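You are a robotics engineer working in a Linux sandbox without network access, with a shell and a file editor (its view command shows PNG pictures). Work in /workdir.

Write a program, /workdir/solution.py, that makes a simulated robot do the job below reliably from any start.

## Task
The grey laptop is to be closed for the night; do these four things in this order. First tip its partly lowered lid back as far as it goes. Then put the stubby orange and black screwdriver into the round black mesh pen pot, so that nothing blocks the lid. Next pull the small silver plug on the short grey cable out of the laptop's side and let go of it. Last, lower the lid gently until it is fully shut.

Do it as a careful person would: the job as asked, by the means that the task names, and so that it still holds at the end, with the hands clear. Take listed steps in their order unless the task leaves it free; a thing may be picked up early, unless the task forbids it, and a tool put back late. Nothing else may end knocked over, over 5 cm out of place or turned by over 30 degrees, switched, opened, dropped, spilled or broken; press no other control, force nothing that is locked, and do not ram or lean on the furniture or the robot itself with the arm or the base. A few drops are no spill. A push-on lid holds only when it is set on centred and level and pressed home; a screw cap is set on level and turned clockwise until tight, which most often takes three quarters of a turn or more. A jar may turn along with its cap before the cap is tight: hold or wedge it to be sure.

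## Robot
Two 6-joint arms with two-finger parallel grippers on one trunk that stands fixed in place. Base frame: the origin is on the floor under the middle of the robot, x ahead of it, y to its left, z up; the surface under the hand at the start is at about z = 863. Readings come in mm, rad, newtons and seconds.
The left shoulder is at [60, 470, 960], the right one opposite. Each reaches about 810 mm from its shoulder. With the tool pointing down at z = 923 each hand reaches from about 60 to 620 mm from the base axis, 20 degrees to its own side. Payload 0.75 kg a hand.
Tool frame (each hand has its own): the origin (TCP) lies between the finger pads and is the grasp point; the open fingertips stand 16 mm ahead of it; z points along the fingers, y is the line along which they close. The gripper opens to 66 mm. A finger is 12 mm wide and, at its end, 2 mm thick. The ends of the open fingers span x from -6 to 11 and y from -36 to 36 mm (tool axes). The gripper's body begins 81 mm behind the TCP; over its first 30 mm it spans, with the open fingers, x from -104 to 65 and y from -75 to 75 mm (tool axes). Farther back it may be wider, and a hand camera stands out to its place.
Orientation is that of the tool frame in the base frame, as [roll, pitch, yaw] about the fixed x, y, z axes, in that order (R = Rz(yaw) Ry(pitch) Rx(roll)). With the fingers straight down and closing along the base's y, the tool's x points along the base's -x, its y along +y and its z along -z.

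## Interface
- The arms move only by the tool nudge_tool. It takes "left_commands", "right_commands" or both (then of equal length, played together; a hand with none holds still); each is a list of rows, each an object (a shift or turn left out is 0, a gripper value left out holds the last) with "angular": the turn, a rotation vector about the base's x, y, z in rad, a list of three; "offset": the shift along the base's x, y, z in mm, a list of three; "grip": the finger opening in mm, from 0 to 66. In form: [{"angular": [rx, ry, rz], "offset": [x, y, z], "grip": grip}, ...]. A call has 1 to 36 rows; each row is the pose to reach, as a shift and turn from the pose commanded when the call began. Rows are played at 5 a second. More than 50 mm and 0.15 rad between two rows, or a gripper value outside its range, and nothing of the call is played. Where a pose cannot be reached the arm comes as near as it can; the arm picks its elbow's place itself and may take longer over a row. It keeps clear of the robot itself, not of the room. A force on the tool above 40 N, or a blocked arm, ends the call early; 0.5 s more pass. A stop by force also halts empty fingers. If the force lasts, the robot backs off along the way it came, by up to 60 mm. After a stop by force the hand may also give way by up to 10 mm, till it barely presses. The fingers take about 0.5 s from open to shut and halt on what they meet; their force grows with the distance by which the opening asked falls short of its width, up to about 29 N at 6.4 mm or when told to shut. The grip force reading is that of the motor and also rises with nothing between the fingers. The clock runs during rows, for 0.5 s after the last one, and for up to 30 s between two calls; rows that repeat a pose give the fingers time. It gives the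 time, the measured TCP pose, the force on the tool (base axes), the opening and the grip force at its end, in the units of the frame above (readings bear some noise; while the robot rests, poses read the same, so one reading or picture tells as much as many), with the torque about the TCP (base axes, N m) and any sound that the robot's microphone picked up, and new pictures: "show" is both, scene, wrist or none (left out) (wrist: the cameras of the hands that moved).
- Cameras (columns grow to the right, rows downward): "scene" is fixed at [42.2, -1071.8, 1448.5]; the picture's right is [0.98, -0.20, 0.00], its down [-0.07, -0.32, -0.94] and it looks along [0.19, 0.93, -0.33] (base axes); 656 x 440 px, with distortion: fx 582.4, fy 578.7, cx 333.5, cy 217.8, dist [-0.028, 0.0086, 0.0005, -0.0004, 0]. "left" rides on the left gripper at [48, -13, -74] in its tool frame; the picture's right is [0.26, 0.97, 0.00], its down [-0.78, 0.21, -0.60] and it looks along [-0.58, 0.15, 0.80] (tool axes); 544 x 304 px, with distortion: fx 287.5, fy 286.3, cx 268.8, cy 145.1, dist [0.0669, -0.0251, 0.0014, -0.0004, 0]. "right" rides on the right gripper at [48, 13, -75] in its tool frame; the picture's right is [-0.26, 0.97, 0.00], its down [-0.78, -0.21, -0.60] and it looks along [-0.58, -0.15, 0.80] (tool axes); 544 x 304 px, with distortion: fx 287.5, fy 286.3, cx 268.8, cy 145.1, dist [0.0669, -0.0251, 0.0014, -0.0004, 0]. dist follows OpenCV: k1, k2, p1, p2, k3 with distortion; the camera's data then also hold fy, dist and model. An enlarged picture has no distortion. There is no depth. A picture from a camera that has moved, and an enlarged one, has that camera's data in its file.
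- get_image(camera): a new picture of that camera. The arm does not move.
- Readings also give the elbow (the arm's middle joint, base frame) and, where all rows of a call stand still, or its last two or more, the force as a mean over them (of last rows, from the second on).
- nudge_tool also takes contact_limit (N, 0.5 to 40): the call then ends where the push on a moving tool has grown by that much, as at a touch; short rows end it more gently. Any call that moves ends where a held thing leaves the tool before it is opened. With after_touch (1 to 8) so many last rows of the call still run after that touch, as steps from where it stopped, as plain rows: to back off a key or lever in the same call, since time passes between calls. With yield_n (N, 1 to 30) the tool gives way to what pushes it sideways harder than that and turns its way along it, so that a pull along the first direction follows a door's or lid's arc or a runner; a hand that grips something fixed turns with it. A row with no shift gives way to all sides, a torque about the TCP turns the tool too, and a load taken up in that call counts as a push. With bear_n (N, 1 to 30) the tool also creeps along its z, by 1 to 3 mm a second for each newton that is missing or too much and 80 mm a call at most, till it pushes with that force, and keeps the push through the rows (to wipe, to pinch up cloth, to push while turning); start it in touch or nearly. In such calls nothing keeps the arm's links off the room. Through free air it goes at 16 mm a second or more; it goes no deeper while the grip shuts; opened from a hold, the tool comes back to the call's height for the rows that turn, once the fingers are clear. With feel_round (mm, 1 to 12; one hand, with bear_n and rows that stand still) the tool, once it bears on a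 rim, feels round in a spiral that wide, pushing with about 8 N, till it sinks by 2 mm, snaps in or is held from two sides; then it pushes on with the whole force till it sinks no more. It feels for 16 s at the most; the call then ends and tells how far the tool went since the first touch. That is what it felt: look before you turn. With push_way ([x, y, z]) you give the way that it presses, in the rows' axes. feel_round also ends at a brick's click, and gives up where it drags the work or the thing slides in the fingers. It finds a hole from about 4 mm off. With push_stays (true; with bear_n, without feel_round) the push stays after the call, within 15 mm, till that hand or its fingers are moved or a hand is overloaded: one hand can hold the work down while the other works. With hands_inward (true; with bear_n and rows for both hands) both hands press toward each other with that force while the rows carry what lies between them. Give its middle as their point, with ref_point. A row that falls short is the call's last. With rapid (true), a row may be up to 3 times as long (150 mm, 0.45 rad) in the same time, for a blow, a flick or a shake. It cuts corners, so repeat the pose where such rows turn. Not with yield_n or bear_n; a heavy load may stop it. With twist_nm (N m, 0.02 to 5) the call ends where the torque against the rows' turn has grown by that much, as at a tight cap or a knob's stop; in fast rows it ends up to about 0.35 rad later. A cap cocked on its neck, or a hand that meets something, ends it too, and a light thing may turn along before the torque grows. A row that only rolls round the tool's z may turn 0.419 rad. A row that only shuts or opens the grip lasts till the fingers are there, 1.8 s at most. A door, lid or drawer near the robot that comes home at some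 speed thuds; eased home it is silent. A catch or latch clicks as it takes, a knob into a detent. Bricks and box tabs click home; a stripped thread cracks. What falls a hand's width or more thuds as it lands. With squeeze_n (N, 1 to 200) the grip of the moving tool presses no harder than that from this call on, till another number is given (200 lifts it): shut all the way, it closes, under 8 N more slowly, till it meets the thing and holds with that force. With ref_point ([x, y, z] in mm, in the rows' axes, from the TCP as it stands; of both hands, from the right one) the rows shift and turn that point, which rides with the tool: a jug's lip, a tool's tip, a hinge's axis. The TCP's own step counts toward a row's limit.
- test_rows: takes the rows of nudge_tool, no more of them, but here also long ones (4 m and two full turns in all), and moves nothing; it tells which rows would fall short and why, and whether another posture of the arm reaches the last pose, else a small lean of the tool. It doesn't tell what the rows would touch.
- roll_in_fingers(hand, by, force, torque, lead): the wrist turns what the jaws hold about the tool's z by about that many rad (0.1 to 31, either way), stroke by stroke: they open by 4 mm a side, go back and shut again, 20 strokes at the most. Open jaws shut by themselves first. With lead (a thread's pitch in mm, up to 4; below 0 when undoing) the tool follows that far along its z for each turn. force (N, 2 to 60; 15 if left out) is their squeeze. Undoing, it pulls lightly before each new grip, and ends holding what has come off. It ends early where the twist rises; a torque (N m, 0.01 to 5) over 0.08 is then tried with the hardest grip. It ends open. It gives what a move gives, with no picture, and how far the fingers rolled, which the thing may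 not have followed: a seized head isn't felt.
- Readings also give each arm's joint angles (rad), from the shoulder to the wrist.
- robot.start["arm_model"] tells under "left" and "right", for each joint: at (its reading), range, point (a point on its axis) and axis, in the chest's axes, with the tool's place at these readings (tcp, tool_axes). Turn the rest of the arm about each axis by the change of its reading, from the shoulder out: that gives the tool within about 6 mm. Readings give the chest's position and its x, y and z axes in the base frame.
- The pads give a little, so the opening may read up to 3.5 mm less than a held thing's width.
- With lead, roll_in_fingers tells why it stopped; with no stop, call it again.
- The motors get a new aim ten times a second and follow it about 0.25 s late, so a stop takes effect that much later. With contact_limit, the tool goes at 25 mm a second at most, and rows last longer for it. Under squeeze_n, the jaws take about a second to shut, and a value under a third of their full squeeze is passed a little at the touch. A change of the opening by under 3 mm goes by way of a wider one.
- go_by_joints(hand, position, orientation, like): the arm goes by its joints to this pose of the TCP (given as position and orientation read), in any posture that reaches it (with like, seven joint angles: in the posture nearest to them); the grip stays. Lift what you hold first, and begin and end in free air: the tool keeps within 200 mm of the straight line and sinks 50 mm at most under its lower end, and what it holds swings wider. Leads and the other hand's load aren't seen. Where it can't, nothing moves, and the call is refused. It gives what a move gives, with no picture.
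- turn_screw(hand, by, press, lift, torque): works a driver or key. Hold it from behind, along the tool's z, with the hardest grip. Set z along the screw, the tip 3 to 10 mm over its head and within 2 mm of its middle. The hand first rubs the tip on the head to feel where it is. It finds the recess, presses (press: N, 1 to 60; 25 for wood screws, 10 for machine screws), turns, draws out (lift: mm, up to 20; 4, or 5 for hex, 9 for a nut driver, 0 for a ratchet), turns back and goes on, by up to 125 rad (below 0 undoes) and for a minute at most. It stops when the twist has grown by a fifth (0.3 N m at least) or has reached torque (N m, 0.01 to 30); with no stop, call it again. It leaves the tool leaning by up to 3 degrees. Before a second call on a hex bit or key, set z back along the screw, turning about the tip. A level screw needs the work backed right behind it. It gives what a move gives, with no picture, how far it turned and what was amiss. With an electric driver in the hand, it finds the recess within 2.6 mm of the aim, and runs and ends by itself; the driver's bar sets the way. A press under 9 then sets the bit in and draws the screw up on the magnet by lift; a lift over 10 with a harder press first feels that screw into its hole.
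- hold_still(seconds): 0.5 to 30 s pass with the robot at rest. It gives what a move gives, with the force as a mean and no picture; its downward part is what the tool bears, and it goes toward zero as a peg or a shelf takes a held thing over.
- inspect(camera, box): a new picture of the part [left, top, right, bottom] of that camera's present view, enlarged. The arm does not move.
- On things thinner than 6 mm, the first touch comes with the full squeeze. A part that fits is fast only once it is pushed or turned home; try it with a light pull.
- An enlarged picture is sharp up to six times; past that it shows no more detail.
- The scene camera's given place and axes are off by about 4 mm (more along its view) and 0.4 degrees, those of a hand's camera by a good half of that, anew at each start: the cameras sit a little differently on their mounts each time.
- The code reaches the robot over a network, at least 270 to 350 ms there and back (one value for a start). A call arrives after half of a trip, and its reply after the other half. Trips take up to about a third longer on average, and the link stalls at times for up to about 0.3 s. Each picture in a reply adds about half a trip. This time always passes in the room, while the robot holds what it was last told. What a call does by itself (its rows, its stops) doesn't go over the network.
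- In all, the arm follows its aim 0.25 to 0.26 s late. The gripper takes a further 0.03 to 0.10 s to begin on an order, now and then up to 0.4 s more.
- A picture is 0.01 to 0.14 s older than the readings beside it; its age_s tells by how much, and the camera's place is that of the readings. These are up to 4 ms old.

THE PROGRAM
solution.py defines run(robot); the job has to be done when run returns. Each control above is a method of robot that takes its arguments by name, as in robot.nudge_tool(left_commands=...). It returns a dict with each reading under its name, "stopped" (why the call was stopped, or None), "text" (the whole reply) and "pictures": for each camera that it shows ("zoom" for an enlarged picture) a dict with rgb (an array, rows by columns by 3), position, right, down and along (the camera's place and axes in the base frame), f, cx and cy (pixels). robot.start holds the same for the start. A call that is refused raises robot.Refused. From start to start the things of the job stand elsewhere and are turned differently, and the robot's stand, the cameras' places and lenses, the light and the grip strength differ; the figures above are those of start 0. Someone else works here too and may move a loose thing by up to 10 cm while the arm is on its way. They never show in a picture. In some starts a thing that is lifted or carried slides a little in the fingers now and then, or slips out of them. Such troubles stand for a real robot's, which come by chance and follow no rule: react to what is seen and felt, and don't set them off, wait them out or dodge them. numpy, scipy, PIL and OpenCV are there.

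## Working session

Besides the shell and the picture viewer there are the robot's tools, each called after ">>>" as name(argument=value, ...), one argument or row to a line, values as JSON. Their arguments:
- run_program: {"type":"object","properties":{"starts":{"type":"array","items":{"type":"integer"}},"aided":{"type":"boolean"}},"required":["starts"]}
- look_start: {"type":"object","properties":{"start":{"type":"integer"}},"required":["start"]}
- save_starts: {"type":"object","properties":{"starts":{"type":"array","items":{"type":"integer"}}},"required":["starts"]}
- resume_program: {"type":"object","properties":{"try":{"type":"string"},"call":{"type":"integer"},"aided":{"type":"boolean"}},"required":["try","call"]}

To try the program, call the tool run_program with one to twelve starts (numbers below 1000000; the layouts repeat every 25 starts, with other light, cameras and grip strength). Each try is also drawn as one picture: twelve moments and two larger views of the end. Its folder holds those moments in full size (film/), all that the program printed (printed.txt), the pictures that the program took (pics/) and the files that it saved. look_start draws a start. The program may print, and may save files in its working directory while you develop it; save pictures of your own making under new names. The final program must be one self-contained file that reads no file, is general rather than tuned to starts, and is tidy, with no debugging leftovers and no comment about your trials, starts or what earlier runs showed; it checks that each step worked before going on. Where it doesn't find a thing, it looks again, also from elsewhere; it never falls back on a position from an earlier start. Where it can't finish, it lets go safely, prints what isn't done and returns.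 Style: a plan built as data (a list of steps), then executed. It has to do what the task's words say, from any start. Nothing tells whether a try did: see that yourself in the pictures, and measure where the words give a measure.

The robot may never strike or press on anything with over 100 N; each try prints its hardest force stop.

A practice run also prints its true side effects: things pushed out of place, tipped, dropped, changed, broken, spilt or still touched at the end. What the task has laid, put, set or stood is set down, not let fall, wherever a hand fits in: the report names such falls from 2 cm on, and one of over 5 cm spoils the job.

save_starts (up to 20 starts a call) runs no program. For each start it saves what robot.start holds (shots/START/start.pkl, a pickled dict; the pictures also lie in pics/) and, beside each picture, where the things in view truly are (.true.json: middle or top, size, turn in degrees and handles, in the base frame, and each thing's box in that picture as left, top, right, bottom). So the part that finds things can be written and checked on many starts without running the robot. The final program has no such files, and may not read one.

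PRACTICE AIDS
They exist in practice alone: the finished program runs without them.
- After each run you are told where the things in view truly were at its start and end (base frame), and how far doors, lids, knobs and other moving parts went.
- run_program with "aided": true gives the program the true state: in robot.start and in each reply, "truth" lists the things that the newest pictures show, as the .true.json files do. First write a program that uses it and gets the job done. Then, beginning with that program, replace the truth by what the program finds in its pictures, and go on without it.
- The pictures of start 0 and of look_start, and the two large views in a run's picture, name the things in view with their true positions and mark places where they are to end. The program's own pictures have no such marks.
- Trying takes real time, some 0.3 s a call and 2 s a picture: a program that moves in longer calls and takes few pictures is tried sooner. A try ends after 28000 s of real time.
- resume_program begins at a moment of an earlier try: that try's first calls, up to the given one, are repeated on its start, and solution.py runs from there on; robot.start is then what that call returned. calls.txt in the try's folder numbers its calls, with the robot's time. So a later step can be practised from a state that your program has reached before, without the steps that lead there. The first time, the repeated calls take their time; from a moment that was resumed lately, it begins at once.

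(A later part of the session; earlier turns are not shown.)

```bash
cd /workdir && cat src/a_geom.py src/b_vision.py
```

```text
"""Close the laptop for the night: lid back, screwdriver into the pot, plug out, lid shut.

The laptop is found by its lit screen. All places are then kept in the laptop's frame (mm):
the origin lies on the bench under the middle of the hinge, x points to the laptop's back,
y to its left and z up. The arms' readings are off by degrees, so each wrist picture that
shows the keyboard is used to work out where that hand truly is.
"""
import itertools
from collections import namedtuple

import cv2
import numpy as np
from scipy.ndimage import map_coordinates
from scipy.optimize import least_squares
from scipy.spatial import cKDTree
from scipy.spatial.transform import Rotation

X, Y, Z = np.eye(3)
DEG = np.pi / 180
BENCH_Z = 863.0

# The laptop. Places on the lid are given by their distance from the hinge.
HALF_WIDTH, DEPTH, DECK_Z, KEY_Z, HINGE_Z = 150.0, 213.0, 12.0, 13.5, 14.0
LID_LENGTH, LID_THICKNESS, LID_STOP = 210.0, 4.5, 130 * DEG
PAGE_HALF_WIDTH, PAGE_FROM, PAGE_TO = 145.5, 29.5, 195.0
KEY_WIDTHS = [[1, 1, 1, 1.15, 5.2, 1.15, 1, 1, 1, 1], [2.25] + [1] * 10 + [2.25],
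              [1.75] + [1] * 11 + [1.75], [1.5] + [1] * 13, [1] * 13 + [1.5], [1.5] + [1] * 13]
KEYS = np.array([[-113.6 + 17.55 * i, 137.75 - 19 * (sum(row[:j]) + width / 2), KEY_Z]
                 for i, row in enumerate(KEY_WIDTHS) for j, width in enumerate(row) if width < 3])
KEY_TREE = cKDTree(KEYS)
SOCKET = np.array([-43.0, -HALF_WIDTH, 7.0])
PLUG_WIDTH, PLUG_LENGTH, PLUG_TONGUE = 11.0, 19.0, 7.0

# The screwdriver: its handle's radius by the distance from the butt, and where it is held.
HANDLE = np.array([[0, 0], [1, 7], [3, 12], [5.5, 15.5], [8.5, 17.3], [16, 17.3], [25, 16.5],
                   [33, 15], [41, 13], [45, 13.2], [49, 13.5], [52.5, 11.5], [53.5, 3]])
BLACK_FROM, BLACK_TO, HOLD_AT, HOLD_RADIUS, HOLD_TO_TIP = 8.5, 41.0, 16.0, 17.3, 78.0
RESTING_DIP, HANDLE_GAP = 6 * DEG, 49.0

# The pen pot.
POT_RADIUS, POT_HEIGHT, POT_FLOOR = 40.0, 98.0, 4.0

# The arm and its hand (tool frame).
UPPER_ARM, FOREARM, HAND_LENGTH, ELBOW_CRANK = 305.9, 300.0, 199.7, 0.196
JOINT_LOW = np.array([-0.7, -1.3, 0.33, -3.02, 0.2, -3.02])
JOINT_HIGH = np.array([2.0, 1.21, 2.8, 3.02, 2.19, 3.02])
JOINT_SPARE = np.array([0.1, 0.04, 0.22, 0.12, 0.06, 0.12])
JOINT_PLAY = np.array([0.0025, 0.019, 0.008, 0.002, 0.004, 0.003])
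PARKED = np.array([0.3, -0.4, 1.6, 0.0, 1.9, 0.3])
OPEN, FULL_SQUEEZE = 66.0, 200
FINGERTIP = np.array([2.0, 0.0, 16.0])
PAD = np.array([1.5, 0.0, 7.0])

Pose = namedtuple("Pose", "p R")
Screwdriver = namedtuple("Screwdriver", "hold azimuth")
Load = namedtuple("Load", "hold axis")
Plug = namedtuple("Plug", "middle turn")
BENCH = Pose(BENCH_Z * Z, np.eye(3))


class Trouble(Exception):
    """A step cannot be finished."""


# ---------------------------------------------------------------- geometry

def unit(v):
    v = np.asarray(v, float)
    return v / np.linalg.norm(v, axis=-1, keepdims=True)


def about_z(angle):
    c, s = np.cos(angle), np.sin(angle)
    return np.array([[c, -s, 0], [s, c, 0], [0, 0, 1]])


def about_x(angle):
    c, s = np.cos(angle), np.sin(angle)
    return np.array([[1, 0, 0], [0, c, -s], [0, s, c]])


def about_y(angle):
    c, s = np.cos(angle), np.sin(angle)
    return np.array([[c, 0, s], [0, 1, 0], [-s, 0, c]])


def turn_between(start, end):
    return Rotation.from_matrix(end @ start.T).as_rotvec()


def level(azimuth):
    return np.stack([np.cos(azimuth), np.sin(azimuth), np.zeros_like(azimuth)], -1)


def tilted(azimuth, tilt):
    """Tool axes with the fingers tilted from straight down toward an azimuth, closing level."""
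    return about_z(azimuth) @ about_y(np.pi - tilt)


def placing(tool_point, place, R):
    """The pose with the axes R that has a point of the tool at a place."""
    return Pose(np.asarray(place, float) - R @ tool_point, R)


def shifted(pose, offset):
    return Pose(pose.p + offset, pose.R)


def on_lid(angle, radius, y):
    return np.stack(np.broadcast_arrays(-radius * np.cos(angle), y, HINGE_Z + radius * np.sin(angle)), -1)


def grid(*axes):
    return np.stack(np.meshgrid(*axes, indexing="ij"), -1).reshape(-1, len(axes)).astype(float)


def climb(score, start, steps, rounds=5):
    """Maximise a score that takes many parameter rows at once, on ever finer grids."""
    best = np.asarray(start, float)
    moves = grid(*[(0, -step, step) for step in steps])
    for _ in range(rounds):
        for _ in range(8):
            pick = np.argmax(score(best + moves))
            if pick == 0:
                break
            best = best + moves[pick]
        moves = moves / 2
    return best, float(score(best[None])[0])


def forward(sign, q):
    """The tool's pose from the shoulder; sign is 1 for the right arm and -1 for the left."""
    waist = about_z(sign * q[0])
    forearm = waist @ about_y(q[1] + q[2])
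    R = forearm @ about_z(sign * q[3]) @ about_y(q[4]) @ about_z(sign * q[5])
    upper = waist @ about_y(q[1] + ELBOW_CRANK)
    return Pose(UPPER_ARM * upper[:, 2] + FOREARM * forearm[:, 2] + HAND_LENGTH * R[:, 2], R)


def inverse(sign, pose):
    """The elbow-up joint angles for a pose from the shoulder; out of reach, a straight arm."""
    wrist = pose.p - HAND_LENGTH * pose.R[:, 2]
    span = min(np.linalg.norm(wrist), UPPER_ARM + FOREARM - 0.01)
    waist = np.arctan2(wrist[1], wrist[0])
    rise = np.arccos((UPPER_ARM ** 2 + span ** 2 - FOREARM ** 2) / (2 * UPPER_ARM * span))
    bend = np.arccos((span ** 2 - UPPER_ARM ** 2 - FOREARM ** 2) / (2 * UPPER_ARM * FOREARM))
    shoulder = np.arctan2(np.hypot(*wrist[:2]), wrist[2]) - rise - ELBOW_CRANK
    elbow = bend + ELBOW_CRANK
    M = (about_z(waist) @ about_y(shoulder + elbow)).T @ pose.R
    return np.array([sign * waist, shoulder, elbow, sign * np.arctan2(M[1, 2], M[0, 2]),
                     np.arccos(np.clip(M[2, 2], -1, 1)), sign * np.arctan2(M[2, 1], -M[2, 0])])


def sag(q):
    """How far the arm's own weight draws its joints past their commands."""
    forearm = np.sin(q[1] + q[2]) + 0.25 * np.sin(q[1] + q[2] + q[4])
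    return np.array([0, 0.0173 * np.sin(q[1] + ELBOW_CRANK) + 0.0107 * forearm, 0.009 * forearm, 0, 0, 0])


def finger_outline(side, opening, length):
    """Corners of the last part of a finger, as its own camera sees them against the room."""
    return np.array([[6.9 + 0.23 * length, 1.8 + 0.36 * length, 16 - length], [6.9, 1.8, 16],
                     [6.9, 0.3, 16], [-3.0, 0.3, 16],
                     [-3.0 - 0.34 * length, 0.3 + 0.09 * length, 16 - length]]
                    ) * [1, side, 1] + side * opening / 2 * Y


# ---------------------------------------------------------------- pictures

def camera_pose(picture):
    axes = np.column_stack([picture["right"], picture["down"], picture["along"]])
    return Pose(np.array(picture["position"], float), Rotation.from_matrix(axes).as_matrix())


class View:
    """A picture with the pose of its camera; free marks the pixels that no finger covers."""

    def __init__(self, picture, pose, free=None):
        self.picture, self.pose = picture, pose
        self.rgb = np.ascontiguousarray(picture["rgb"], np.uint8)
        self.focal = np.array([picture["f"], picture.get("fy", picture["f"])], float)
        self.centre = np.array([picture["cx"], picture["cy"]], float)
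        self.dist = np.array(picture.get("dist", np.zeros(5)), float)
        self.free = np.ones(self.rgb.shape[:2], np.float32) if free is None else free

    def project(self, points):
        local = (np.asarray(points, float) - self.pose.p) @ self.pose.R
        depth = np.maximum(local[..., 2], 1e-3)
        x, y = local[..., 0] / depth, local[..., 1] / depth
        k1, k2, p1, p2, k3 = self.dist
        rr = np.minimum(x * x + y * y, 1.5)
        gain = 1 + rr * (k1 + rr * (k2 + rr * k3)) + np.clip(2 * (p1 * y + p2 * x), -0.1, 0.1)
        return np.stack([x * gain + p2 * rr, y * gain + p1 * rr], -1) * self.focal + self.centre

    def rays(self, pixels):
        ideal = (np.asarray(pixels, float).reshape(-1, 1, 2) - self.centre) / self.focal
        ideal = cv2.undistortPoints(ideal, np.eye(3), self.dist).reshape(-1, 2)
        return unit(np.c_[ideal, np.ones(len(ideal))]) @ self.pose.R.T

    def sample(self, image, points):
        pixels = self.project(points)
        return map_coordinates(image, [pixels[..., 1], pixels[..., 0]], np.float32, order=1)

    def cover(self, points):
        """Mark what a convex body hides as not free."""
        pixels = np.clip(self.project(points).reshape(-1, 2), -3e4, 3e4).astype(np.int32)
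        cv2.fillConvexPoly(self.free, cv2.convexHull(pixels), 0)

    def from_above(self, image, xs, ys, z):
        """An image laid on a level plane: its values, where they are seen, and their places."""
        places = grid(xs, ys, [z]).reshape(len(xs), len(ys), 3)
        return self.sample(image, places), self.sample(self.free, places) > 0.99, places


def meet_level(origin, rays, z):
    return origin + rays * ((z - origin[2]) / np.minimum(rays[:, 2:], -1e-3))


def page_outline(view):
    """Rays to the outline of the light blue page that fills the screen, or None."""
    rgb = cv2.GaussianBlur(view.rgb, (0, 0), 0.7).astype(np.float32)
    red, green, blue = rgb.transpose(2, 0, 1)
    bluish = (blue > 1.12 * red) & (blue > 1.08 * green) & (blue < 2.2 * red) & (green > 70)
    core = cv2.erode(bluish.astype(np.uint8), np.ones((9, 9))) > 0
    if core.sum() < 150:
        return None
    page = (bluish & (green > 0.78 * np.percentile(green[core], 70))).astype(np.uint8)
    page = cv2.morphologyEx(page, cv2.MORPH_OPEN, np.ones((5, 5)))
    contours = cv2.findContours(page, cv2.RETR_EXTERNAL, cv2.CHAIN_APPROX_NONE)[0]
    if not contours:
        return None
    largest = max(map(cv2.contourArea, contours))
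    pixels = np.vstack([c[:, 0] for c in contours if cv2.contourArea(c) >= 0.25 * largest])
    inside = cv2.erode(view.free, np.ones((5, 5)), borderValue=0)[pixels[:, 1], pixels[:, 0]] > 0
    return view.rays(pixels[inside][::3]) if inside.sum() > 90 else None


def beyond_page(eye, rays, angle):
    """The angle by which each ray passes outside each of the page's four edges."""
    corners = on_lid(np.asarray(angle)[..., None], np.array([PAGE_FROM, PAGE_FROM, PAGE_TO, PAGE_TO]),
                     PAGE_HALF_WIDTH * np.array([1, -1, -1, 1])) - eye
    return rays @ unit(np.cross(corners, np.roll(corners, -1, -2))).swapaxes(-1, -2)


def find_laptop(view, slack):
    """The laptop's frame and lid angle from a view whose place is known to within slack."""
    rays = page_outline(view)
    if rays is None:
        return None

    def beyond(v):
        R = about_z(v[2])
        eye = (view.pose.p + v[4] * Z - [v[0], v[1], BENCH_Z]) @ R
        return beyond_page(eye, rays @ R, v[3]) * view.focal[0] + 0.5

    def misfit(v):
        return np.r_[beyond(v).max(1), v[4] / slack]

    middle = meet_level(view.pose.p, rays.mean(0, keepdims=True), BENCH_Z + 115)[0]
    fits = []
    for yaw, angle in itertools.product(np.arange(-60, 61, 30) * DEG, (65 * DEG, 115 * DEG)):
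        hinge = middle - about_z(yaw) @ on_lid(angle, 112, 0)
        v = [hinge[0], hinge[1], yaw, angle, 0]
        for tolerance in (8, 1.5):
            fit = least_squares(misfit, v, x_scale=[10, 10, 0.05, 0.05, 10], loss="cauchy",
                                f_scale=tolerance, max_nfev=40)
            v = fit.x
        if abs(v[4]) < 4 * slack and 20 * DEG < v[3] < LID_STOP + 10 * DEG:
            fits.append(fit)
    fit = min(fits, key=lambda f: f.cost, default=None)
    if fit is None or np.mean(abs(fit.fun) < 2.5) < 0.55 or np.mean(fit.fun > 8) > 0.15:
        return None
    if (abs(beyond(fit.x)) < 2.5).mean(0).min() < 0.03:
        return None
    return Pose(np.array([fit.x[0], fit.x[1], BENCH_Z]), about_z(fit.x[2])), fit.x[3]


def page_fit(eye, rays, angles, blur):
    """For each lid angle, the share of the outline that lies on the page's edges."""
    misfit = beyond_page(eye, rays, angles).max(-1) + 0.1 * DEG
    return np.exp(-(misfit / blur) ** 2 / 2).mean(-1)


def lid_angle(view):
    """How far the lid is open, or None where the screen does not show it plainly."""
    rays = page_outline(view)
    if rays is None:
        return None
    angles = np.arange(10, 145, 0.25) * DEG
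    fits = page_fit(view.pose.p, rays, angles, 0.4 * DEG)
    best = angles[fits.argmax()]
    NOTE("  lid fit", best / DEG, fits.max(), fits[abs(angles - best) > 6 * DEG].max())  #DEV
    return best if fits.max() > fits[abs(angles - best) > 6 * DEG].max() + 0.12 else None


def key_legends(view, margin):
    """Places on the plane of the keys where a small light mark shows."""
    pitch = 2 / 3
    low, high = KEYS.min(0) - 10 - margin, KEYS.max(0) + 10 + margin
    grey, seen, places = view.from_above(view.rgb[..., 1], np.arange(low[0], high[0], pitch),
                                         np.arange(low[1], high[1], pitch), KEY_Z)
    ground = np.log(cv2.medianBlur(grey.astype(np.uint8), 21).astype(np.float32) + 12)
    ink = np.clip(cv2.GaussianBlur(np.log(grey + 12), (0, 0), 0.8) - ground - 0.12, 0, 0.35)
    ink = cv2.GaussianBlur(ink, (0, 0), 3.2 / pitch, sigmaY=2.4 / pitch)
    peaks = (ink == cv2.dilate(ink, np.ones((17, 17)))) & (ink > 0.02)
    return places[peaks & (cv2.erode(seen.astype(np.uint8), np.ones((11, 11)), borderValue=0) > 0)]


def keyboard_matches(marks, margin):
    """A few different ways to turn, scale and shift the marks so that most lie on keys."""
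    spots = np.ones((1000, 1000), np.uint8)
    spots[tuple(np.round(KEYS[:, :2] + 500).astype(int).T)] = 0
    nearness = np.exp(-cv2.distanceTransform(spots, cv2.DIST_L2, 5) ** 2 / 18)
    shifts = grid(*[np.arange(-margin, margin + 1, 2.5)] * 2, [0])
    middle = marks.mean(0)
    shapes = [(marks - middle) @ about_z(turn).T * scale + middle
              for turn, scale in grid(np.arange(-8, 9, 2) * DEG, np.arange(0.88, 1.13, 0.04))]
    cells = (np.clip(shape[:, :2] + shifts[:, None, :2] + 500.5, 0, 999).astype(int) for shape in shapes)
    votes = np.array([nearness[cell[..., 0], cell[..., 1]].sum(1) for cell in cells])
    matches = [marks]
    for _ in range(margin // 9):
        shape, shift = np.unravel_index(votes.argmax(), votes.shape)
        matches.append(shapes[shape] + shifts[shift])
        votes[:, np.linalg.norm(shifts - shifts[shift], axis=1) < 9] = 0
    return matches


def fit_mount(pictures, mount):
    """The camera's place on the hand, from the outline of the open fingers in its pictures."""
    view = View(pictures[0], mount)
    greys = [cv2.GaussianBlur(np.asarray(p["rgb"]).max(2).astype(np.float32), (0, 0), 0.8)
             for p in pictures]
    light = np.max(greys, 0)
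    points, normals = [], []
    for side in (1, -1):
        corners = finger_outline(side, OPEN, 22)
        inside = view.project(corners).mean(0)
        for k, count in ((0, 14), (2, 10), (3, 14)):
            start, end = view.project(corners[k:k + 2])
            normal = unit([end[1] - start[1], start[0] - end[0]])
            points += list(np.linspace(corners[k], corners[k + 1], count + 2)[1:-1])
            normals += [normal * np.sign(normal @ (start - inside))] * count

    def contrast(shifts, width):
        pixels = view.project(np.array(points) - shifts[:, None])
        outer, inner = (map_coordinates(light, (pixels + w * np.array(normals)).T[::-1], order=1)
                        for w in (width, -width))
        return ((outer - inner) / (outer + 30)).mean(0) - 1e-4 * (shifts ** 2).sum(1)

    shifts = grid(*[np.arange(-7, 7.1, 1.0)] * 3)
    shift, score = climb(lambda s: contrast(s, 1.0), shifts[contrast(shifts, 2.5).argmax()], [0.5] * 3)
    return shifted(mount, shift) if score > 0.12 else mount
```

```bash
cd /workdir && cat src/c_things.py
```

```text
def orange(view):
    """The broad orange patches of a picture; thin wires are left out."""
    red, green, blue = cv2.GaussianBlur(view.rgb, (0, 0), 0.7).astype(np.float32).transpose(2, 0, 1)
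    mask = (red > 75) & (red > 1.42 * green) & (red < 3.2 * green) & (green - blue > 0.16 * (red - blue)) & (red > 2.1 * blue)
    return cv2.morphologyEx(mask.astype(np.uint8), cv2.MORPH_OPEN, np.ones((3, 3))) * view.free


def support_height(places):
    on_deck = (abs(places[..., 0] + DEPTH / 2) < DEPTH / 2) & (abs(places[..., 1]) < HALF_WIDTH)
    on_keys = (abs(places[..., 0] + 70) < 53) & (abs(places[..., 1]) < 138)
    return np.where(on_keys, KEY_Z, np.where(on_deck, DECK_Z, 0.0))


def handle_cover(view, mask, holds, axes):
    """For each pose of the handle: the pixels that should be orange, and how well they are."""
    middle, change = (HANDLE[1:] + HANDLE[:-1]) / 2, np.diff(HANDLE, axis=0)
    spokes = np.arange(20) * np.pi / 10
    across = unit(np.cross(axes, Z + 0.01 * X))
    outward = (np.cos(spokes)[:, None] * across[:, None] + np.sin(spokes)[:, None] * np.cross(axes, across)[:, None])[:, None]
    holds, axes = holds[:, None, None], axes[:, None, None]
    (along, radius), (d_along, d_radius) = middle.T[..., None, None], change.T[..., None, None]
    points = holds + (along - HOLD_AT) * axes + radius * outward
    sight = unit(view.pose.p - points)
    depth = np.maximum((points - view.pose.p) @ view.pose.R[:, 2], 10)
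    facing = (sight * (d_along * outward - d_radius * axes) * radius).sum(-1) * np.pi / 10
    area = np.maximum(facing, 0) * (view.focal[0] / depth) ** 2 / np.maximum(-sight @ view.pose.R[:, 2], 0.3)
    area *= view.sample(view.free, points)
    behind = (np.linalg.norm(np.cross(holds - points, sight), axis=-1) < HOLD_RADIUS) & ((sight * axes).sum(-1) < 0)
    area[behind & (middle[:, :1] > BLACK_TO)] = 0
    black = (BLACK_FROM < middle[:, 0]) & (middle[:, 0] < BLACK_TO)
    hits = (area * view.sample(mask, points)).sum(2)
    return area[:, ~black].sum((1, 2)), hits[:, ~black].sum(1) - 0.5 * hits[:, black].sum(1)


def find_screwdriver(views, expected=None):
    """The screwdriver where it lies on the laptop or the bench, or None."""
    masks = [orange(view) for view in views]
    seeds = []
    for view, mask in zip(views, masks):
        _, _, stats, centres = cv2.connectedComponentsWithStats(mask.astype(np.uint8))
        for area, centre in zip(stats[1:, cv2.CC_STAT_AREA], centres[1:]):
            place = meet_level(view.pose.p, view.rays(centre), DECK_Z + HOLD_RADIUS)[0]
            size = area * ((place - view.pose.p) @ view.pose.R[:, 2] / view.focal[0]) ** 2
            if 70 < size < 2500 and np.linalg.norm(place[:2] + [DEPTH / 2, 0]) < 350:
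                seeds.append((size, place))

    def lying(rows):
        holds = np.c_[rows[:, :2], support_height(rows) + HOLD_RADIUS]
        return holds, level(rows[:, 2]) * np.cos(RESTING_DIP) - Z * np.sin(RESTING_DIP)

    def overlap(rows, masks, seen):
        due, hits = np.sum([handle_cover(view, mask, *lying(rows)) for view, mask in zip(views, masks)], 0)
        return 2 * hits / (due + seen + 40)

    best, best_score, tried = None, 0.5, []
    for _, seed in sorted(seeds, key=lambda s: -s[0]):
        if len(tried) == 6 or any(np.linalg.norm(seed - other) < 25 for other in tried):
            continue
        tried.append(seed)
        seen = 0
        for view, mask in zip(views, masks):
            if mask.any():
                places = meet_level(view.pose.p, view.rays(np.argwhere(mask)[:, ::-1]), seed[2])
                seen += (np.linalg.norm(places - seed, axis=1) < 75).sum()
        soft, sharp = ([cv2.GaussianBlur(mask, (0, 0), width) for mask in masks] for width in (3, 0.8))
        rows = np.array([[*(seed - back * level(azimuth))[:2], azimuth]
                         for azimuth in np.arange(0, 360, 15) * DEG for back in (-12, 10, 31)])
        if expected:
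            rows = np.vstack([rows, [*expected.hold[:2], expected.azimuth]])
        for row in rows[np.argsort(-overlap(rows, soft, seen))[:5]]:
            row, _ = climb(lambda r: overlap(r, soft, seen), row, (4, 4, 0.2), 2)
            row, score = climb(lambda r: overlap(r, sharp, seen), row, (1, 1, 0.05), 2)
            if score > best_score:
                best, best_score = Screwdriver(lying(row[None])[0][0], row[2]), score
    NOTE("screwdriver", best, best_score)  #DEV
    return best


def orange_in_pot(view, pot):
    """The area of orange, in square mm, that shows through the pot's mouth."""
    span = np.arange(-POT_RADIUS, POT_RADIUS)
    mask, _, places = view.from_above(orange(view), pot[0] + span, pot[1] + span, POT_HEIGHT)
    mask = cv2.morphologyEx(mask, cv2.MORPH_OPEN, np.ones((5, 5)))
    return mask[np.linalg.norm((places - pot)[..., :2], axis=-1) < POT_RADIUS - 4].sum()


def find_pot(views, around, reach, needed=0.25):
    """The middle of the pot's foot, where edges ring both its mouth and its floor, or None."""
    if not views:
        return None
    span = np.arange(-reach - 45, reach + 46)
    dx, dy = np.mgrid[-44:45, -44:45]
    rings = []
    for height, radius in ((POT_HEIGHT - 2, POT_RADIUS - 2), (POT_FLOOR + 1, POT_RADIUS - 3)):
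        ring = np.exp(-((np.hypot(dx, dy) - radius) / 2.8) ** 4)
        ring, twice = ring / ring.sum(), 2 * np.arctan2(dy, dx)
        votes, shown = 0, 0.25
        for view in views:
            grey = np.log(view.rgb.mean(2, dtype=np.float32) + 10)
            grey, seen, places = view.from_above(grey, around[0] + span, around[1] + span, height)
            seen = cv2.erode(seen.astype(np.float32), np.ones((5, 5)))
            gx, gy = np.gradient(cv2.GaussianBlur(grey, (0, 0), 0.9))
            strength = seen / (gx ** 2 + gy ** 2 + 0.02 ** 2)
            votes += (cv2.filter2D((gx ** 2 - gy ** 2) * strength, -1, ring * np.cos(twice))
                      + cv2.filter2D(2 * gx * gy * strength, -1, ring * np.sin(twice)))
            shown += cv2.filter2D(seen, -1, ring)
        rings.append(votes / shown)
    score = (0.6 * rings[0] + 0.4 * rings[1])[45:-45, 45:-45]
    best = np.unravel_index(score.argmax(), score.shape)
    NOTE("pot", places[45:-45, 45:-45][best], score.max(), [r[45:-45, 45:-45][best] for r in rings], score[np.linalg.norm(places[45:-45, 45:-45] - places[45:-45, 45:-45][best], axis=-1) > 20].max(initial=0))  #DEV
    return places[45:-45, 45:-45][best] * [1, 1, 0] if score[best] > needed else None


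def find_plug(view):
    """The middle of the plug's silver body near the socket and its turn from straight, or None."""
    xs, ys = SOCKET[0] + np.arange(-55, 55, 0.5), SOCKET[1] + np.arange(-80, 12, 0.5)
    grey, seen, places = view.from_above(np.log(view.rgb.mean(2, dtype=np.float32) + 10), xs, ys, SOCKET[2] + 1.5)
    grey = np.where(seen, grey, np.median(grey[seen]) if seen.any() else 0)
    grey = cv2.morphologyEx(grey.astype(np.float32), cv2.MORPH_OPEN, np.ones((5, 5)))
    dx, dy = np.mgrid[-16:16.1:0.5, -16:16.1:0.5]
    best, best_score = None, 0.35
    for turn in np.arange(-60, 61, 5) * DEG:
        side, along = abs(dx * np.cos(turn) + dy * np.sin(turn)), abs(dy * np.cos(turn) - dx * np.sin(turn))
        outside = np.maximum(side - PLUG_WIDTH / 2, along - PLUG_LENGTH / 2)
        body, border = outside < 0, (0 < outside) & (outside < 3)
        score = cv2.filter2D(grey, -1, body / body.sum() - border / border.sum()) * seen * (ys < SOCKET[1] - 5)
        if score.max() > best_score:
            place = places[np.unravel_index(score.argmax(), score.shape)]
            best, best_score = Plug(np.r_[place[:2], SOCKET[2]], turn), score.max()
    NOTE("plug", best, best_score)  #DEV
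    return best
```

```bash
cd /workdir && cat src/d_arm.py src/e_bench.py
```

```text
# ---------------------------------------------------------------- the arms

class Arm:
    """One arm, moved by true poses in the laptop's frame.

    error holds what is added to the six joint readings to give the true angles, then the
    shoulder's place; spread is its covariance. aim is the pose last commanded. leads is how
    far a joint's command must run ahead of it, as its angle falls and as it rises.
    """

    FIRST_DOUBT = np.r_[np.array([1.5, 1.5, 2, 4, 3, 3]) * DEG, 8, 8, 5]
    DRIFT = np.r_[np.array([0.15, 0.15, 0.25, 0.5, 0.5, 0.5]) * DEG, 1, 1, 1]

    def __init__(self, robot, side):
        self.robot, self.side, self.reply = robot, side, robot.start
        self.sign = 1 if side == "right" else -1
        self.shoulder = np.add(robot.start["chest position"], robot.start["arm_model"][side]["point"][1])
        tool = Rotation.from_euler("xyz", self.read("orientation")).as_matrix()
        camera = camera_pose(robot.start["pictures"][side])
        self.mount = Pose((camera.p - self.read("position")) @ tool, tool.T @ camera.R)
        self.aim = self.command(self.joints)
        self.leads, self.rising = np.array([-JOINT_PLAY, JOINT_PLAY]), np.zeros(6, int)
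        self.aim_is_guessed, self.load = False, None
        self.refer_to(Pose(BENCH_Z * Z, np.eye(3)))

    def refer_to(self, frame):
        """Forget what was learnt, and work in this frame from now on."""
        yaw = np.arctan2(frame.R[1, 0], frame.R[0, 0])
        self.error = np.r_[-self.sign * yaw, np.zeros(5), (self.shoulder - frame.p) @ frame.R]
        self.spread = np.diag(self.FIRST_DOUBT ** 2)
        self.fixed_at, self.surveyed = self.joints, False

    def read(self, name):
        return np.array(self.reply[f"{self.side}_{name}"], float)

    @property
    def joints(self):
        return np.delete(self.read("joint angles"), 2)

    @property
    def opening(self):
        return float(self.read("grip_width"))

    @property
    def pose(self):
        return self.pose_at(self.joints)

    def pose_at(self, joints, error=None):
        error = self.error if error is None else error
        return shifted(forward(self.sign, joints + error[:6]), error[6:])

    def joints_for(self, pose):
        return inverse(self.sign, shifted(pose, -self.error[6:])) - self.error[:6]

    def reaches(self, pose, spare=JOINT_SPARE):
        joints = self.joints_for(pose)
        return bool(np.all((JOINT_LOW + spare < joints) & (joints < JOINT_HIGH - spare)))

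    def bearing(self, place):
        """The azimuth in which a place lies from the shoulder."""
        return np.arctan2(place[1] - self.error[7], place[0] - self.error[6])

    # Moving

    def command(self, joints):
        return forward(self.sign, joints - sag(joints))

    def send(self, aims, grip=None, **options):
        rows = [{"offset": (aim.p - self.aim.p).tolist(),
                 "angular": turn_between(self.aim.R, aim.R).tolist()} for aim in aims]
        if grip is not None:
            rows[0]["grip"] = float(grip)
        self.reply = self.robot.nudge_tool(**{f"{self.side}_commands": rows}, **options)
        self.aim = aims[-1]
        if self.reply["stopped"]:
            self.aim, self.aim_is_guessed = self.command(self.joints), True
        return not self.reply["stopped"]

    def rest(self, rows=1, **options):
        """Take the strain off the joints, so that they do not creep."""
        return self.send(self.between(self.aim, self.command(self.joints + self.leads.mean(0)), 48, 0.145)[:1] * rows, **options)

    def play(self, path, **options):
        """Go through joint angles, one set a row, leading each joint by its friction."""
        trailing, aims = self.joints, [self.aim]
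        lead = inverse(self.sign, self.aim) + sag(trailing) - trailing
        for joints in np.clip([*path, path[-1]], JOINT_LOW, JOINT_HIGH):
            step = joints - trailing
            self.rising = (step > 0).astype(int)
            lead += np.minimum(abs(step) / 0.002, 1) * (self.rising.choose(self.leads) - lead)
            aims += self.between(aims[-1], self.command(joints + lead), 48, 0.145)
            trailing = trailing + 0.6 * step
        if not all(self.send(aims[first:first + 36], **options) for first in range(1, len(aims), 36)):
            return False
        if self.aim_is_guessed:
            self.aim, self.aim_is_guessed = self.command(self.joints + lead), False
        return True

    @staticmethod
    def between(start, end, stride, twist):
        turn = turn_between(start.R, end.R)
        count = int(max(np.linalg.norm(end.p - start.p) / stride, np.linalg.norm(turn) / twist)) + 1
        return [Pose(start.p + (end.p - start.p) * share, Rotation.from_rotvec(turn * share).as_matrix() @ start.R)
                for share in np.arange(1, count + 1) / count]

    def move(self, *poses, speed=100, **options):
        """Go straight from pose to pose at a speed in mm/s; False if something stops the arm."""
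        way = [self.pose]
        for pose in poses:
            way += self.between(way[-1], pose, speed / 5, 0.1)
        return self.play([self.joints_for(pose) for pose in way[1:]], **options)

    def settle(self, pose, within, speed=60):
        """Move to a pose and correct until the tool rests within some mm of it."""
        for _ in range(4):
            if not self.move(pose, speed=speed):
                return False
            self.leads[self.rising, range(6)] += 0.6 * np.clip(self.joints_for(pose) - self.joints, -0.008, 0.008)
            if np.linalg.norm(self.pose.p - pose.p) < within:
                break
        return True

    def grip(self, opening, **options):
        self.rest(3, grip=opening, **options)
        return self.opening

    # Seeing

    def camera_at(self, pose):
        return Pose(pose.p + pose.R @ self.mount.p, pose.R @ self.mount.R)

    def snapshot(self):
        self.rest(show="wrist")
        return self.reply["pictures"][self.side], self.joints, self.opening

    def view_of(self, picture, joints, opening):
        on_hand = View(picture, self.mount)
        for side in (1, -1):
            finger = finger_outline(side, opening, 62)
            on_hand.cover(np.vstack([finger, finger[0] - 45 * X + side * 25 * Y])[:, None] + grid(*[(-0.7, 0.7)] * 3))
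        if self.load is not None:
            spokes = np.arange(16)[:, None] * np.pi / 8
            ring = (HOLD_RADIUS + 2.5) * (np.cos(spokes) * Y + np.sin(spokes) * np.cross(self.load.axis, Y))
            on_hand.cover([self.load.hold + length * self.load.axis + ring for length in (-12, 35)])
        return View(picture, self.camera_at(self.pose_at(joints)), on_hand.free)

    def take_fix(self, picture, joints, opening):
        """Correct the arm's error by the keyboard in a picture; gives the fit's score, or 0."""
        moved = min(1.0, 0.05 + np.linalg.norm(joints - self.fixed_at))
        weight = np.linalg.cholesky(np.linalg.inv(self.spread + moved * np.diag(self.DRIFT ** 2))).T
        margin = 55 if self.spread[3, 3] > (2 * DEG) ** 2 else 20
        view = self.view_of(picture, joints, opening)
        marks = key_legends(view, margin)
        if len(marks) < 12:
            return False
        rays = (marks - view.pose.p) @ view.pose.R
        blur = np.hypot(0.8, 0.4 * (rays ** 2).sum(1) / view.focal[0] / (view.pose.p[2] - KEY_Z))

        outline = page_outline(view)

        def page_agreement(error):
            camera = self.camera_at(self.pose_at(joints, error))
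            angles = np.arange(30, 140, 2) * DEG
            return page_fit(camera.p, outline @ view.pose.R @ camera.R.T, angles, DEG).max()

        def landing(error):
            camera = self.camera_at(self.pose_at(joints, error))
            return meet_level(camera.p, rays @ camera.R.T, KEY_Z)

        def misfit(error, near, keys):
            off = ((landing(error) - keys)[:, :2] / blur[:, None])[near].ravel()
            return np.r_[off / (1 + off ** 2) ** 0.25, weight @ (error - self.error)]

        needed, fits = max(10, 0.3 * (KEY_TREE.query(marks)[0] < 13).sum()), []
        for places in keyboard_matches(marks, margin):
            error = self.error
            for gate in (6, 4, 2.5, 2):
                gaps, nearest = KEY_TREE.query(places)
                fit = least_squares(misfit, error, x_scale=self.DRIFT, args=(gaps < gate * blur, KEYS[nearest]),
                                    max_nfev=8)
                error, places = fit.x, landing(fit.x)
            score = np.exp(-(KEY_TREE.query(places)[0] / blur) ** 2 / 3).sum()
            score -= 0.2 * ((weight @ (error - self.error)) ** 2).sum()
            if score > needed:
                fits.append((score + (0 if outline is None else 15 * page_agreement(error)), fit))
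        self.dbg = (needed, [(round(s), (landing(f.x) - marks).mean(0)[:2].round().tolist()) for s, f in fits])  #DEV
        score, fit = max(fits, key=lambda scored: scored[0], default=(0, None))
        if score:
            self.error, self.spread, self.fixed_at = fit.x, np.linalg.inv(fit.jac.T @ fit.jac), joints
        return score

    def take_first_fixes(self, shots):
        """Keys look alike, so start from each picture in turn and keep what suits them all best."""
        self.mount = fit_mount([self.robot.start["pictures"][self.side]] + [shot[0] for shot in shots], self.mount)
        before, outcomes = (self.error, self.spread, self.fixed_at), []
        for first in range(len(shots)):
            self.error, self.spread, self.fixed_at = before
            scores = [self.take_fix(*shot) for shot in shots[first:] + shots[:first]]
            if np.count_nonzero(scores) >= 2:
                outcomes.append((sum(scores), self.error, self.spread, self.fixed_at))
        _, self.error, self.spread, self.fixed_at = max(outcomes, key=lambda outcome: outcome[0], default=(0, *before))
        self.surveyed = bool(outcomes)
        NOTE("first fixes", self.side, [round(o[0]) for o in outcomes], self.error[:6] / DEG, self.mount.p)  #DEV

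    def look(self):
        shot = self.snapshot()
        self.take_fix(*shot)
        return self.view_of(*shot)



# ---------------------------------------------------------------- the workplace

HAND_BODY = np.vstack([grid([-104, -70], [-30, 0, 30], [-81, -115, -150]),
                       grid([-35, 0, 35], [-75, -38, 0, 38, 75], [-81, -115]),
                       grid([65], [-35, 0, 35], [-81, -115]),
                       grid([-35, 35], [-40, 40], [-150, -190, -230])])
FINGERS = {opening: np.vstack([finger_outline(side, opening, length) for side, length in grid((1, -1), (30, 65))])
           for opening in (OPEN, HANDLE_GAP)}
BODY_MARGIN, FINGER_MARGIN, UNSURVEYED_MARGIN = 22.0, 10.0, 15.0
APRON_FRONT, APRON_SIDE, APRON_HEIGHT, CLUTTER_HEIGHT = 170.0, 90.0, 18.0, 90.0


class Bench:
    """The robot, what is known of the things before it, and safe ways to move among them."""

    def __init__(self, robot):
        self.robot = robot
        self.left, self.right = Arm(robot, "left"), Arm(robot, "right")
        self.frame = self.lid = self.pot = None
        self.out = {self.left, self.right}

    def clearance(self, arm, pose, working=False):
        """The room in mm that the hand has to spare; working fingers may go down to the deck."""
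        load = [] if arm.load is None else [arm.load.hold + length * arm.load.axis for length in (35, HOLD_TO_TIP)]
        points = pose.p + np.vstack([HAND_BODY, FINGERS[HANDLE_GAP if working or load else OPEN], *load]) @ pose.R.T
        is_body = np.arange(len(points)) < len(HAND_BODY)
        x, y, z = points.T
        inside = np.minimum(x + DEPTH, HALF_WIDTH + APRON_SIDE - abs(y))
        off_pot = np.inf
        if self.pot is not None:
            inside = np.minimum(x + DEPTH + APRON_FRONT, HALF_WIDTH + APRON_SIDE - abs(y))
            off_pot = np.maximum(np.hypot(x - self.pot[0], y - self.pot[1]) - POT_RADIUS, z - POT_HEIGHT)
        off_bench = np.maximum(np.minimum(inside, z - APRON_HEIGHT), z - CLUTTER_HEIGHT)
        off_bench[working & ~is_body] = np.inf
        radius = np.clip((z - HINGE_Z) * np.sin(self.lid) - x * np.cos(self.lid), 0, LID_LENGTH)
        off_lid = np.linalg.norm(points - on_lid(self.lid, radius, np.clip(y, -HALF_WIDTH, HALF_WIDTH)), axis=1)
        room = np.minimum(np.minimum(off_bench, off_pot), off_lid - LID_THICKNESS)
        margins = np.where(is_body, BODY_MARGIN, FINGER_MARGIN)
        if working:
            return (room - margins / 2).min()
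        return (room - margins).min() - (0 if arm.surveyed else UNSURVEYED_MARGIN)

    def route(self, arm, end):
        """Joint angles on a clear way to a pose, with no more of a detour than needed, or None."""
        start, routes = arm.pose, []
        bottom = min(start.p[2], end.p[2])
        for rise, back in sorted(grid((0, 30, 60, 100, 150, 210), (0, 55, 110)), key=sum):
            detour = [shifted(pose, (bottom + rise - pose.p[2]) * Z - back * X)
                      for pose in (start, end) if rise + back > 0 and pose.p[2] <= bottom + rise]
            stops, path = [start, *filter(arm.reaches, detour), end], []
            for first, second in zip(stops, stops[1:]):
                low, high = arm.joints_for(first), arm.joints_for(second)
                count = int(max(abs(high - low).max() / 0.11, np.linalg.norm(second.p - first.p) / 30)) + 1
                path += list(np.linspace(low, high, count + 1)[1:])
            room = np.array([self.clearance(arm, arm.pose_at(joints)) for joints in path])
            room[:3] -= min(self.clearance(arm, start), 0)
            room[-3:] -= min(self.clearance(arm, end), 0)
            if room.min() > -1:
                return path
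            routes.append((room.min(), path))
        room, path = max(routes, key=lambda route: route[0])
        return path if room > -FINGER_MARGIN / 2 else None

    def travel(self, arm, pose):
        """Take a hand to a pose, with the other out of the way; False if something stops it."""
        for other in self.out - {arm}:
            self.park(other)
        self.out = {arm}
        return self.follow(arm, pose)

    def follow(self, arm, pose):
        path = self.route(arm, pose)
        if path is None:
            raise Trouble(f"the {arm.side} arm has no clear way")
        return arm.play(path)

    def park(self, arm):
        if not self.follow(arm, arm.pose_at(PARKED)):
            raise Trouble(f"the {arm.side} arm is blocked")
        self.out.discard(arm)

    def go_see(self, arm, target, distance, lean, azimuth):
        """Bring a hand's camera to bear on a place, from as near that direction as it can."""
        past_fingers, past_load = [-0.37, -0.1 * arm.sign, 0.93], [-0.22, -0.52 * arm.sign, 0.83]
        sight = arm.mount.p + distance * unit(past_fingers if arm.load is None else past_load)
        changes = grid(np.arange(-120, 121, 15) * DEG, np.arange(-16, 41, 8) * DEG)
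        for swing, tip in sorted(changes, key=lambda change: np.hypot(change[0], 2 * change[1])):
            pose = placing(sight, target, tilted(azimuth + swing, lean + tip - 22 * DEG))
            if arm.reaches(pose) and self.clearance(arm, pose) > 0 and self.route(arm, pose):
                return self.travel(arm, pose)
        return False

    def survey(self, arm, vantages):
        return [arm.look() for vantage in vantages if self.go_see(arm, *vantage)]

    def get_bearings(self, arm):
        """Look at the keyboard until the arm knows how its camera sits and where its hand is."""
        for distance in (250, 200, 300):
            if arm.surveyed:
                return
            vantages = [([x, 0, KEY_Z], distance - nearer, lean * DEG, arm.sign * azimuth * DEG)
                        for x, nearer, lean, azimuth in ((-95, 0, 42, 20), (-80, 20, 52, 55), (-40, 0, 50, 5))]
            arm.take_first_fixes([arm.snapshot() for vantage in vantages if self.go_see(arm, *vantage)])
        if not arm.surveyed:
            raise Trouble(f"the {arm.side} camera does not find the keyboard")

    def locate_laptop(self):
        """Find the screen with the scene camera, else with the hands' cameras from several places."""
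        def scene():
            return self.robot.get_image(camera="scene")["pictures"]["scene"], 8

        def pictures():
            yield scene()
            for arm in (self.right, self.left):
                arm.refer_to(BENCH)
                arm.play(np.linspace(arm.joints, PARKED, 15))
            yield scene()
            for arm in (self.right, self.left):
                for y, azimuth in ((-250, 45), (-150, 30), (-80, 15), (-150, 0)):
                    arm.move(Pose(np.array([200, arm.sign * y, 300]), tilted(arm.sign * azimuth * DEG, 35 * DEG)), speed=150)
                    self.out.add(arm)
                    yield arm.snapshot()[0], 20
                    yield scene()
                arm.play(np.linspace(arm.joints, PARKED, 15))

        for picture, slack in pictures():
            found = find_laptop(View(picture, camera_pose(picture)), slack)
            NOTE("laptop", found and (found[0].p, np.arctan2(found[0].R[1, 0], found[0].R[0, 0]) / DEG, found[1] / DEG))  #DEV
            if found:
                self.frame, self.lid = found[0], min(found[1], LID_STOP)
                for arm in (self.right, self.left):
                    arm.refer_to(self.frame)
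                return
        raise Trouble("the laptop's screen is not to be seen")

    def measure_lid(self):
        """Measure the lid's angle from the side; False where no open lid shows."""
        arm = self.left
        for vantages in (((52, 65), (45, 50)), ((58, 80), (40, 35))):
            views = self.survey(arm, [([-30, 30 * arm.sign, 20], 280, lean * DEG, arm.sign * azimuth * DEG)
                                      for lean, azimuth in vantages])
            angles = [angle for angle in map(lid_angle, views) if angle is not None]
            if angles:
                self.lid = min(np.mean(angles), LID_STOP)
                return True
        return False

    def stand_back(self):
        """Open and park the hands; where no clear way is known, lift the hand instead."""
        for arm in list(self.out):
            try:
                arm.grip(OPEN, squeeze_n=FULL_SQUEEZE)
                if self.frame is not None:
                    self.park(arm)
            except (Trouble, self.robot.Refused):
                arm.move(shifted(arm.pose, 40 * Z - 40 * arm.pose.R[:, 2]), speed=60)
```

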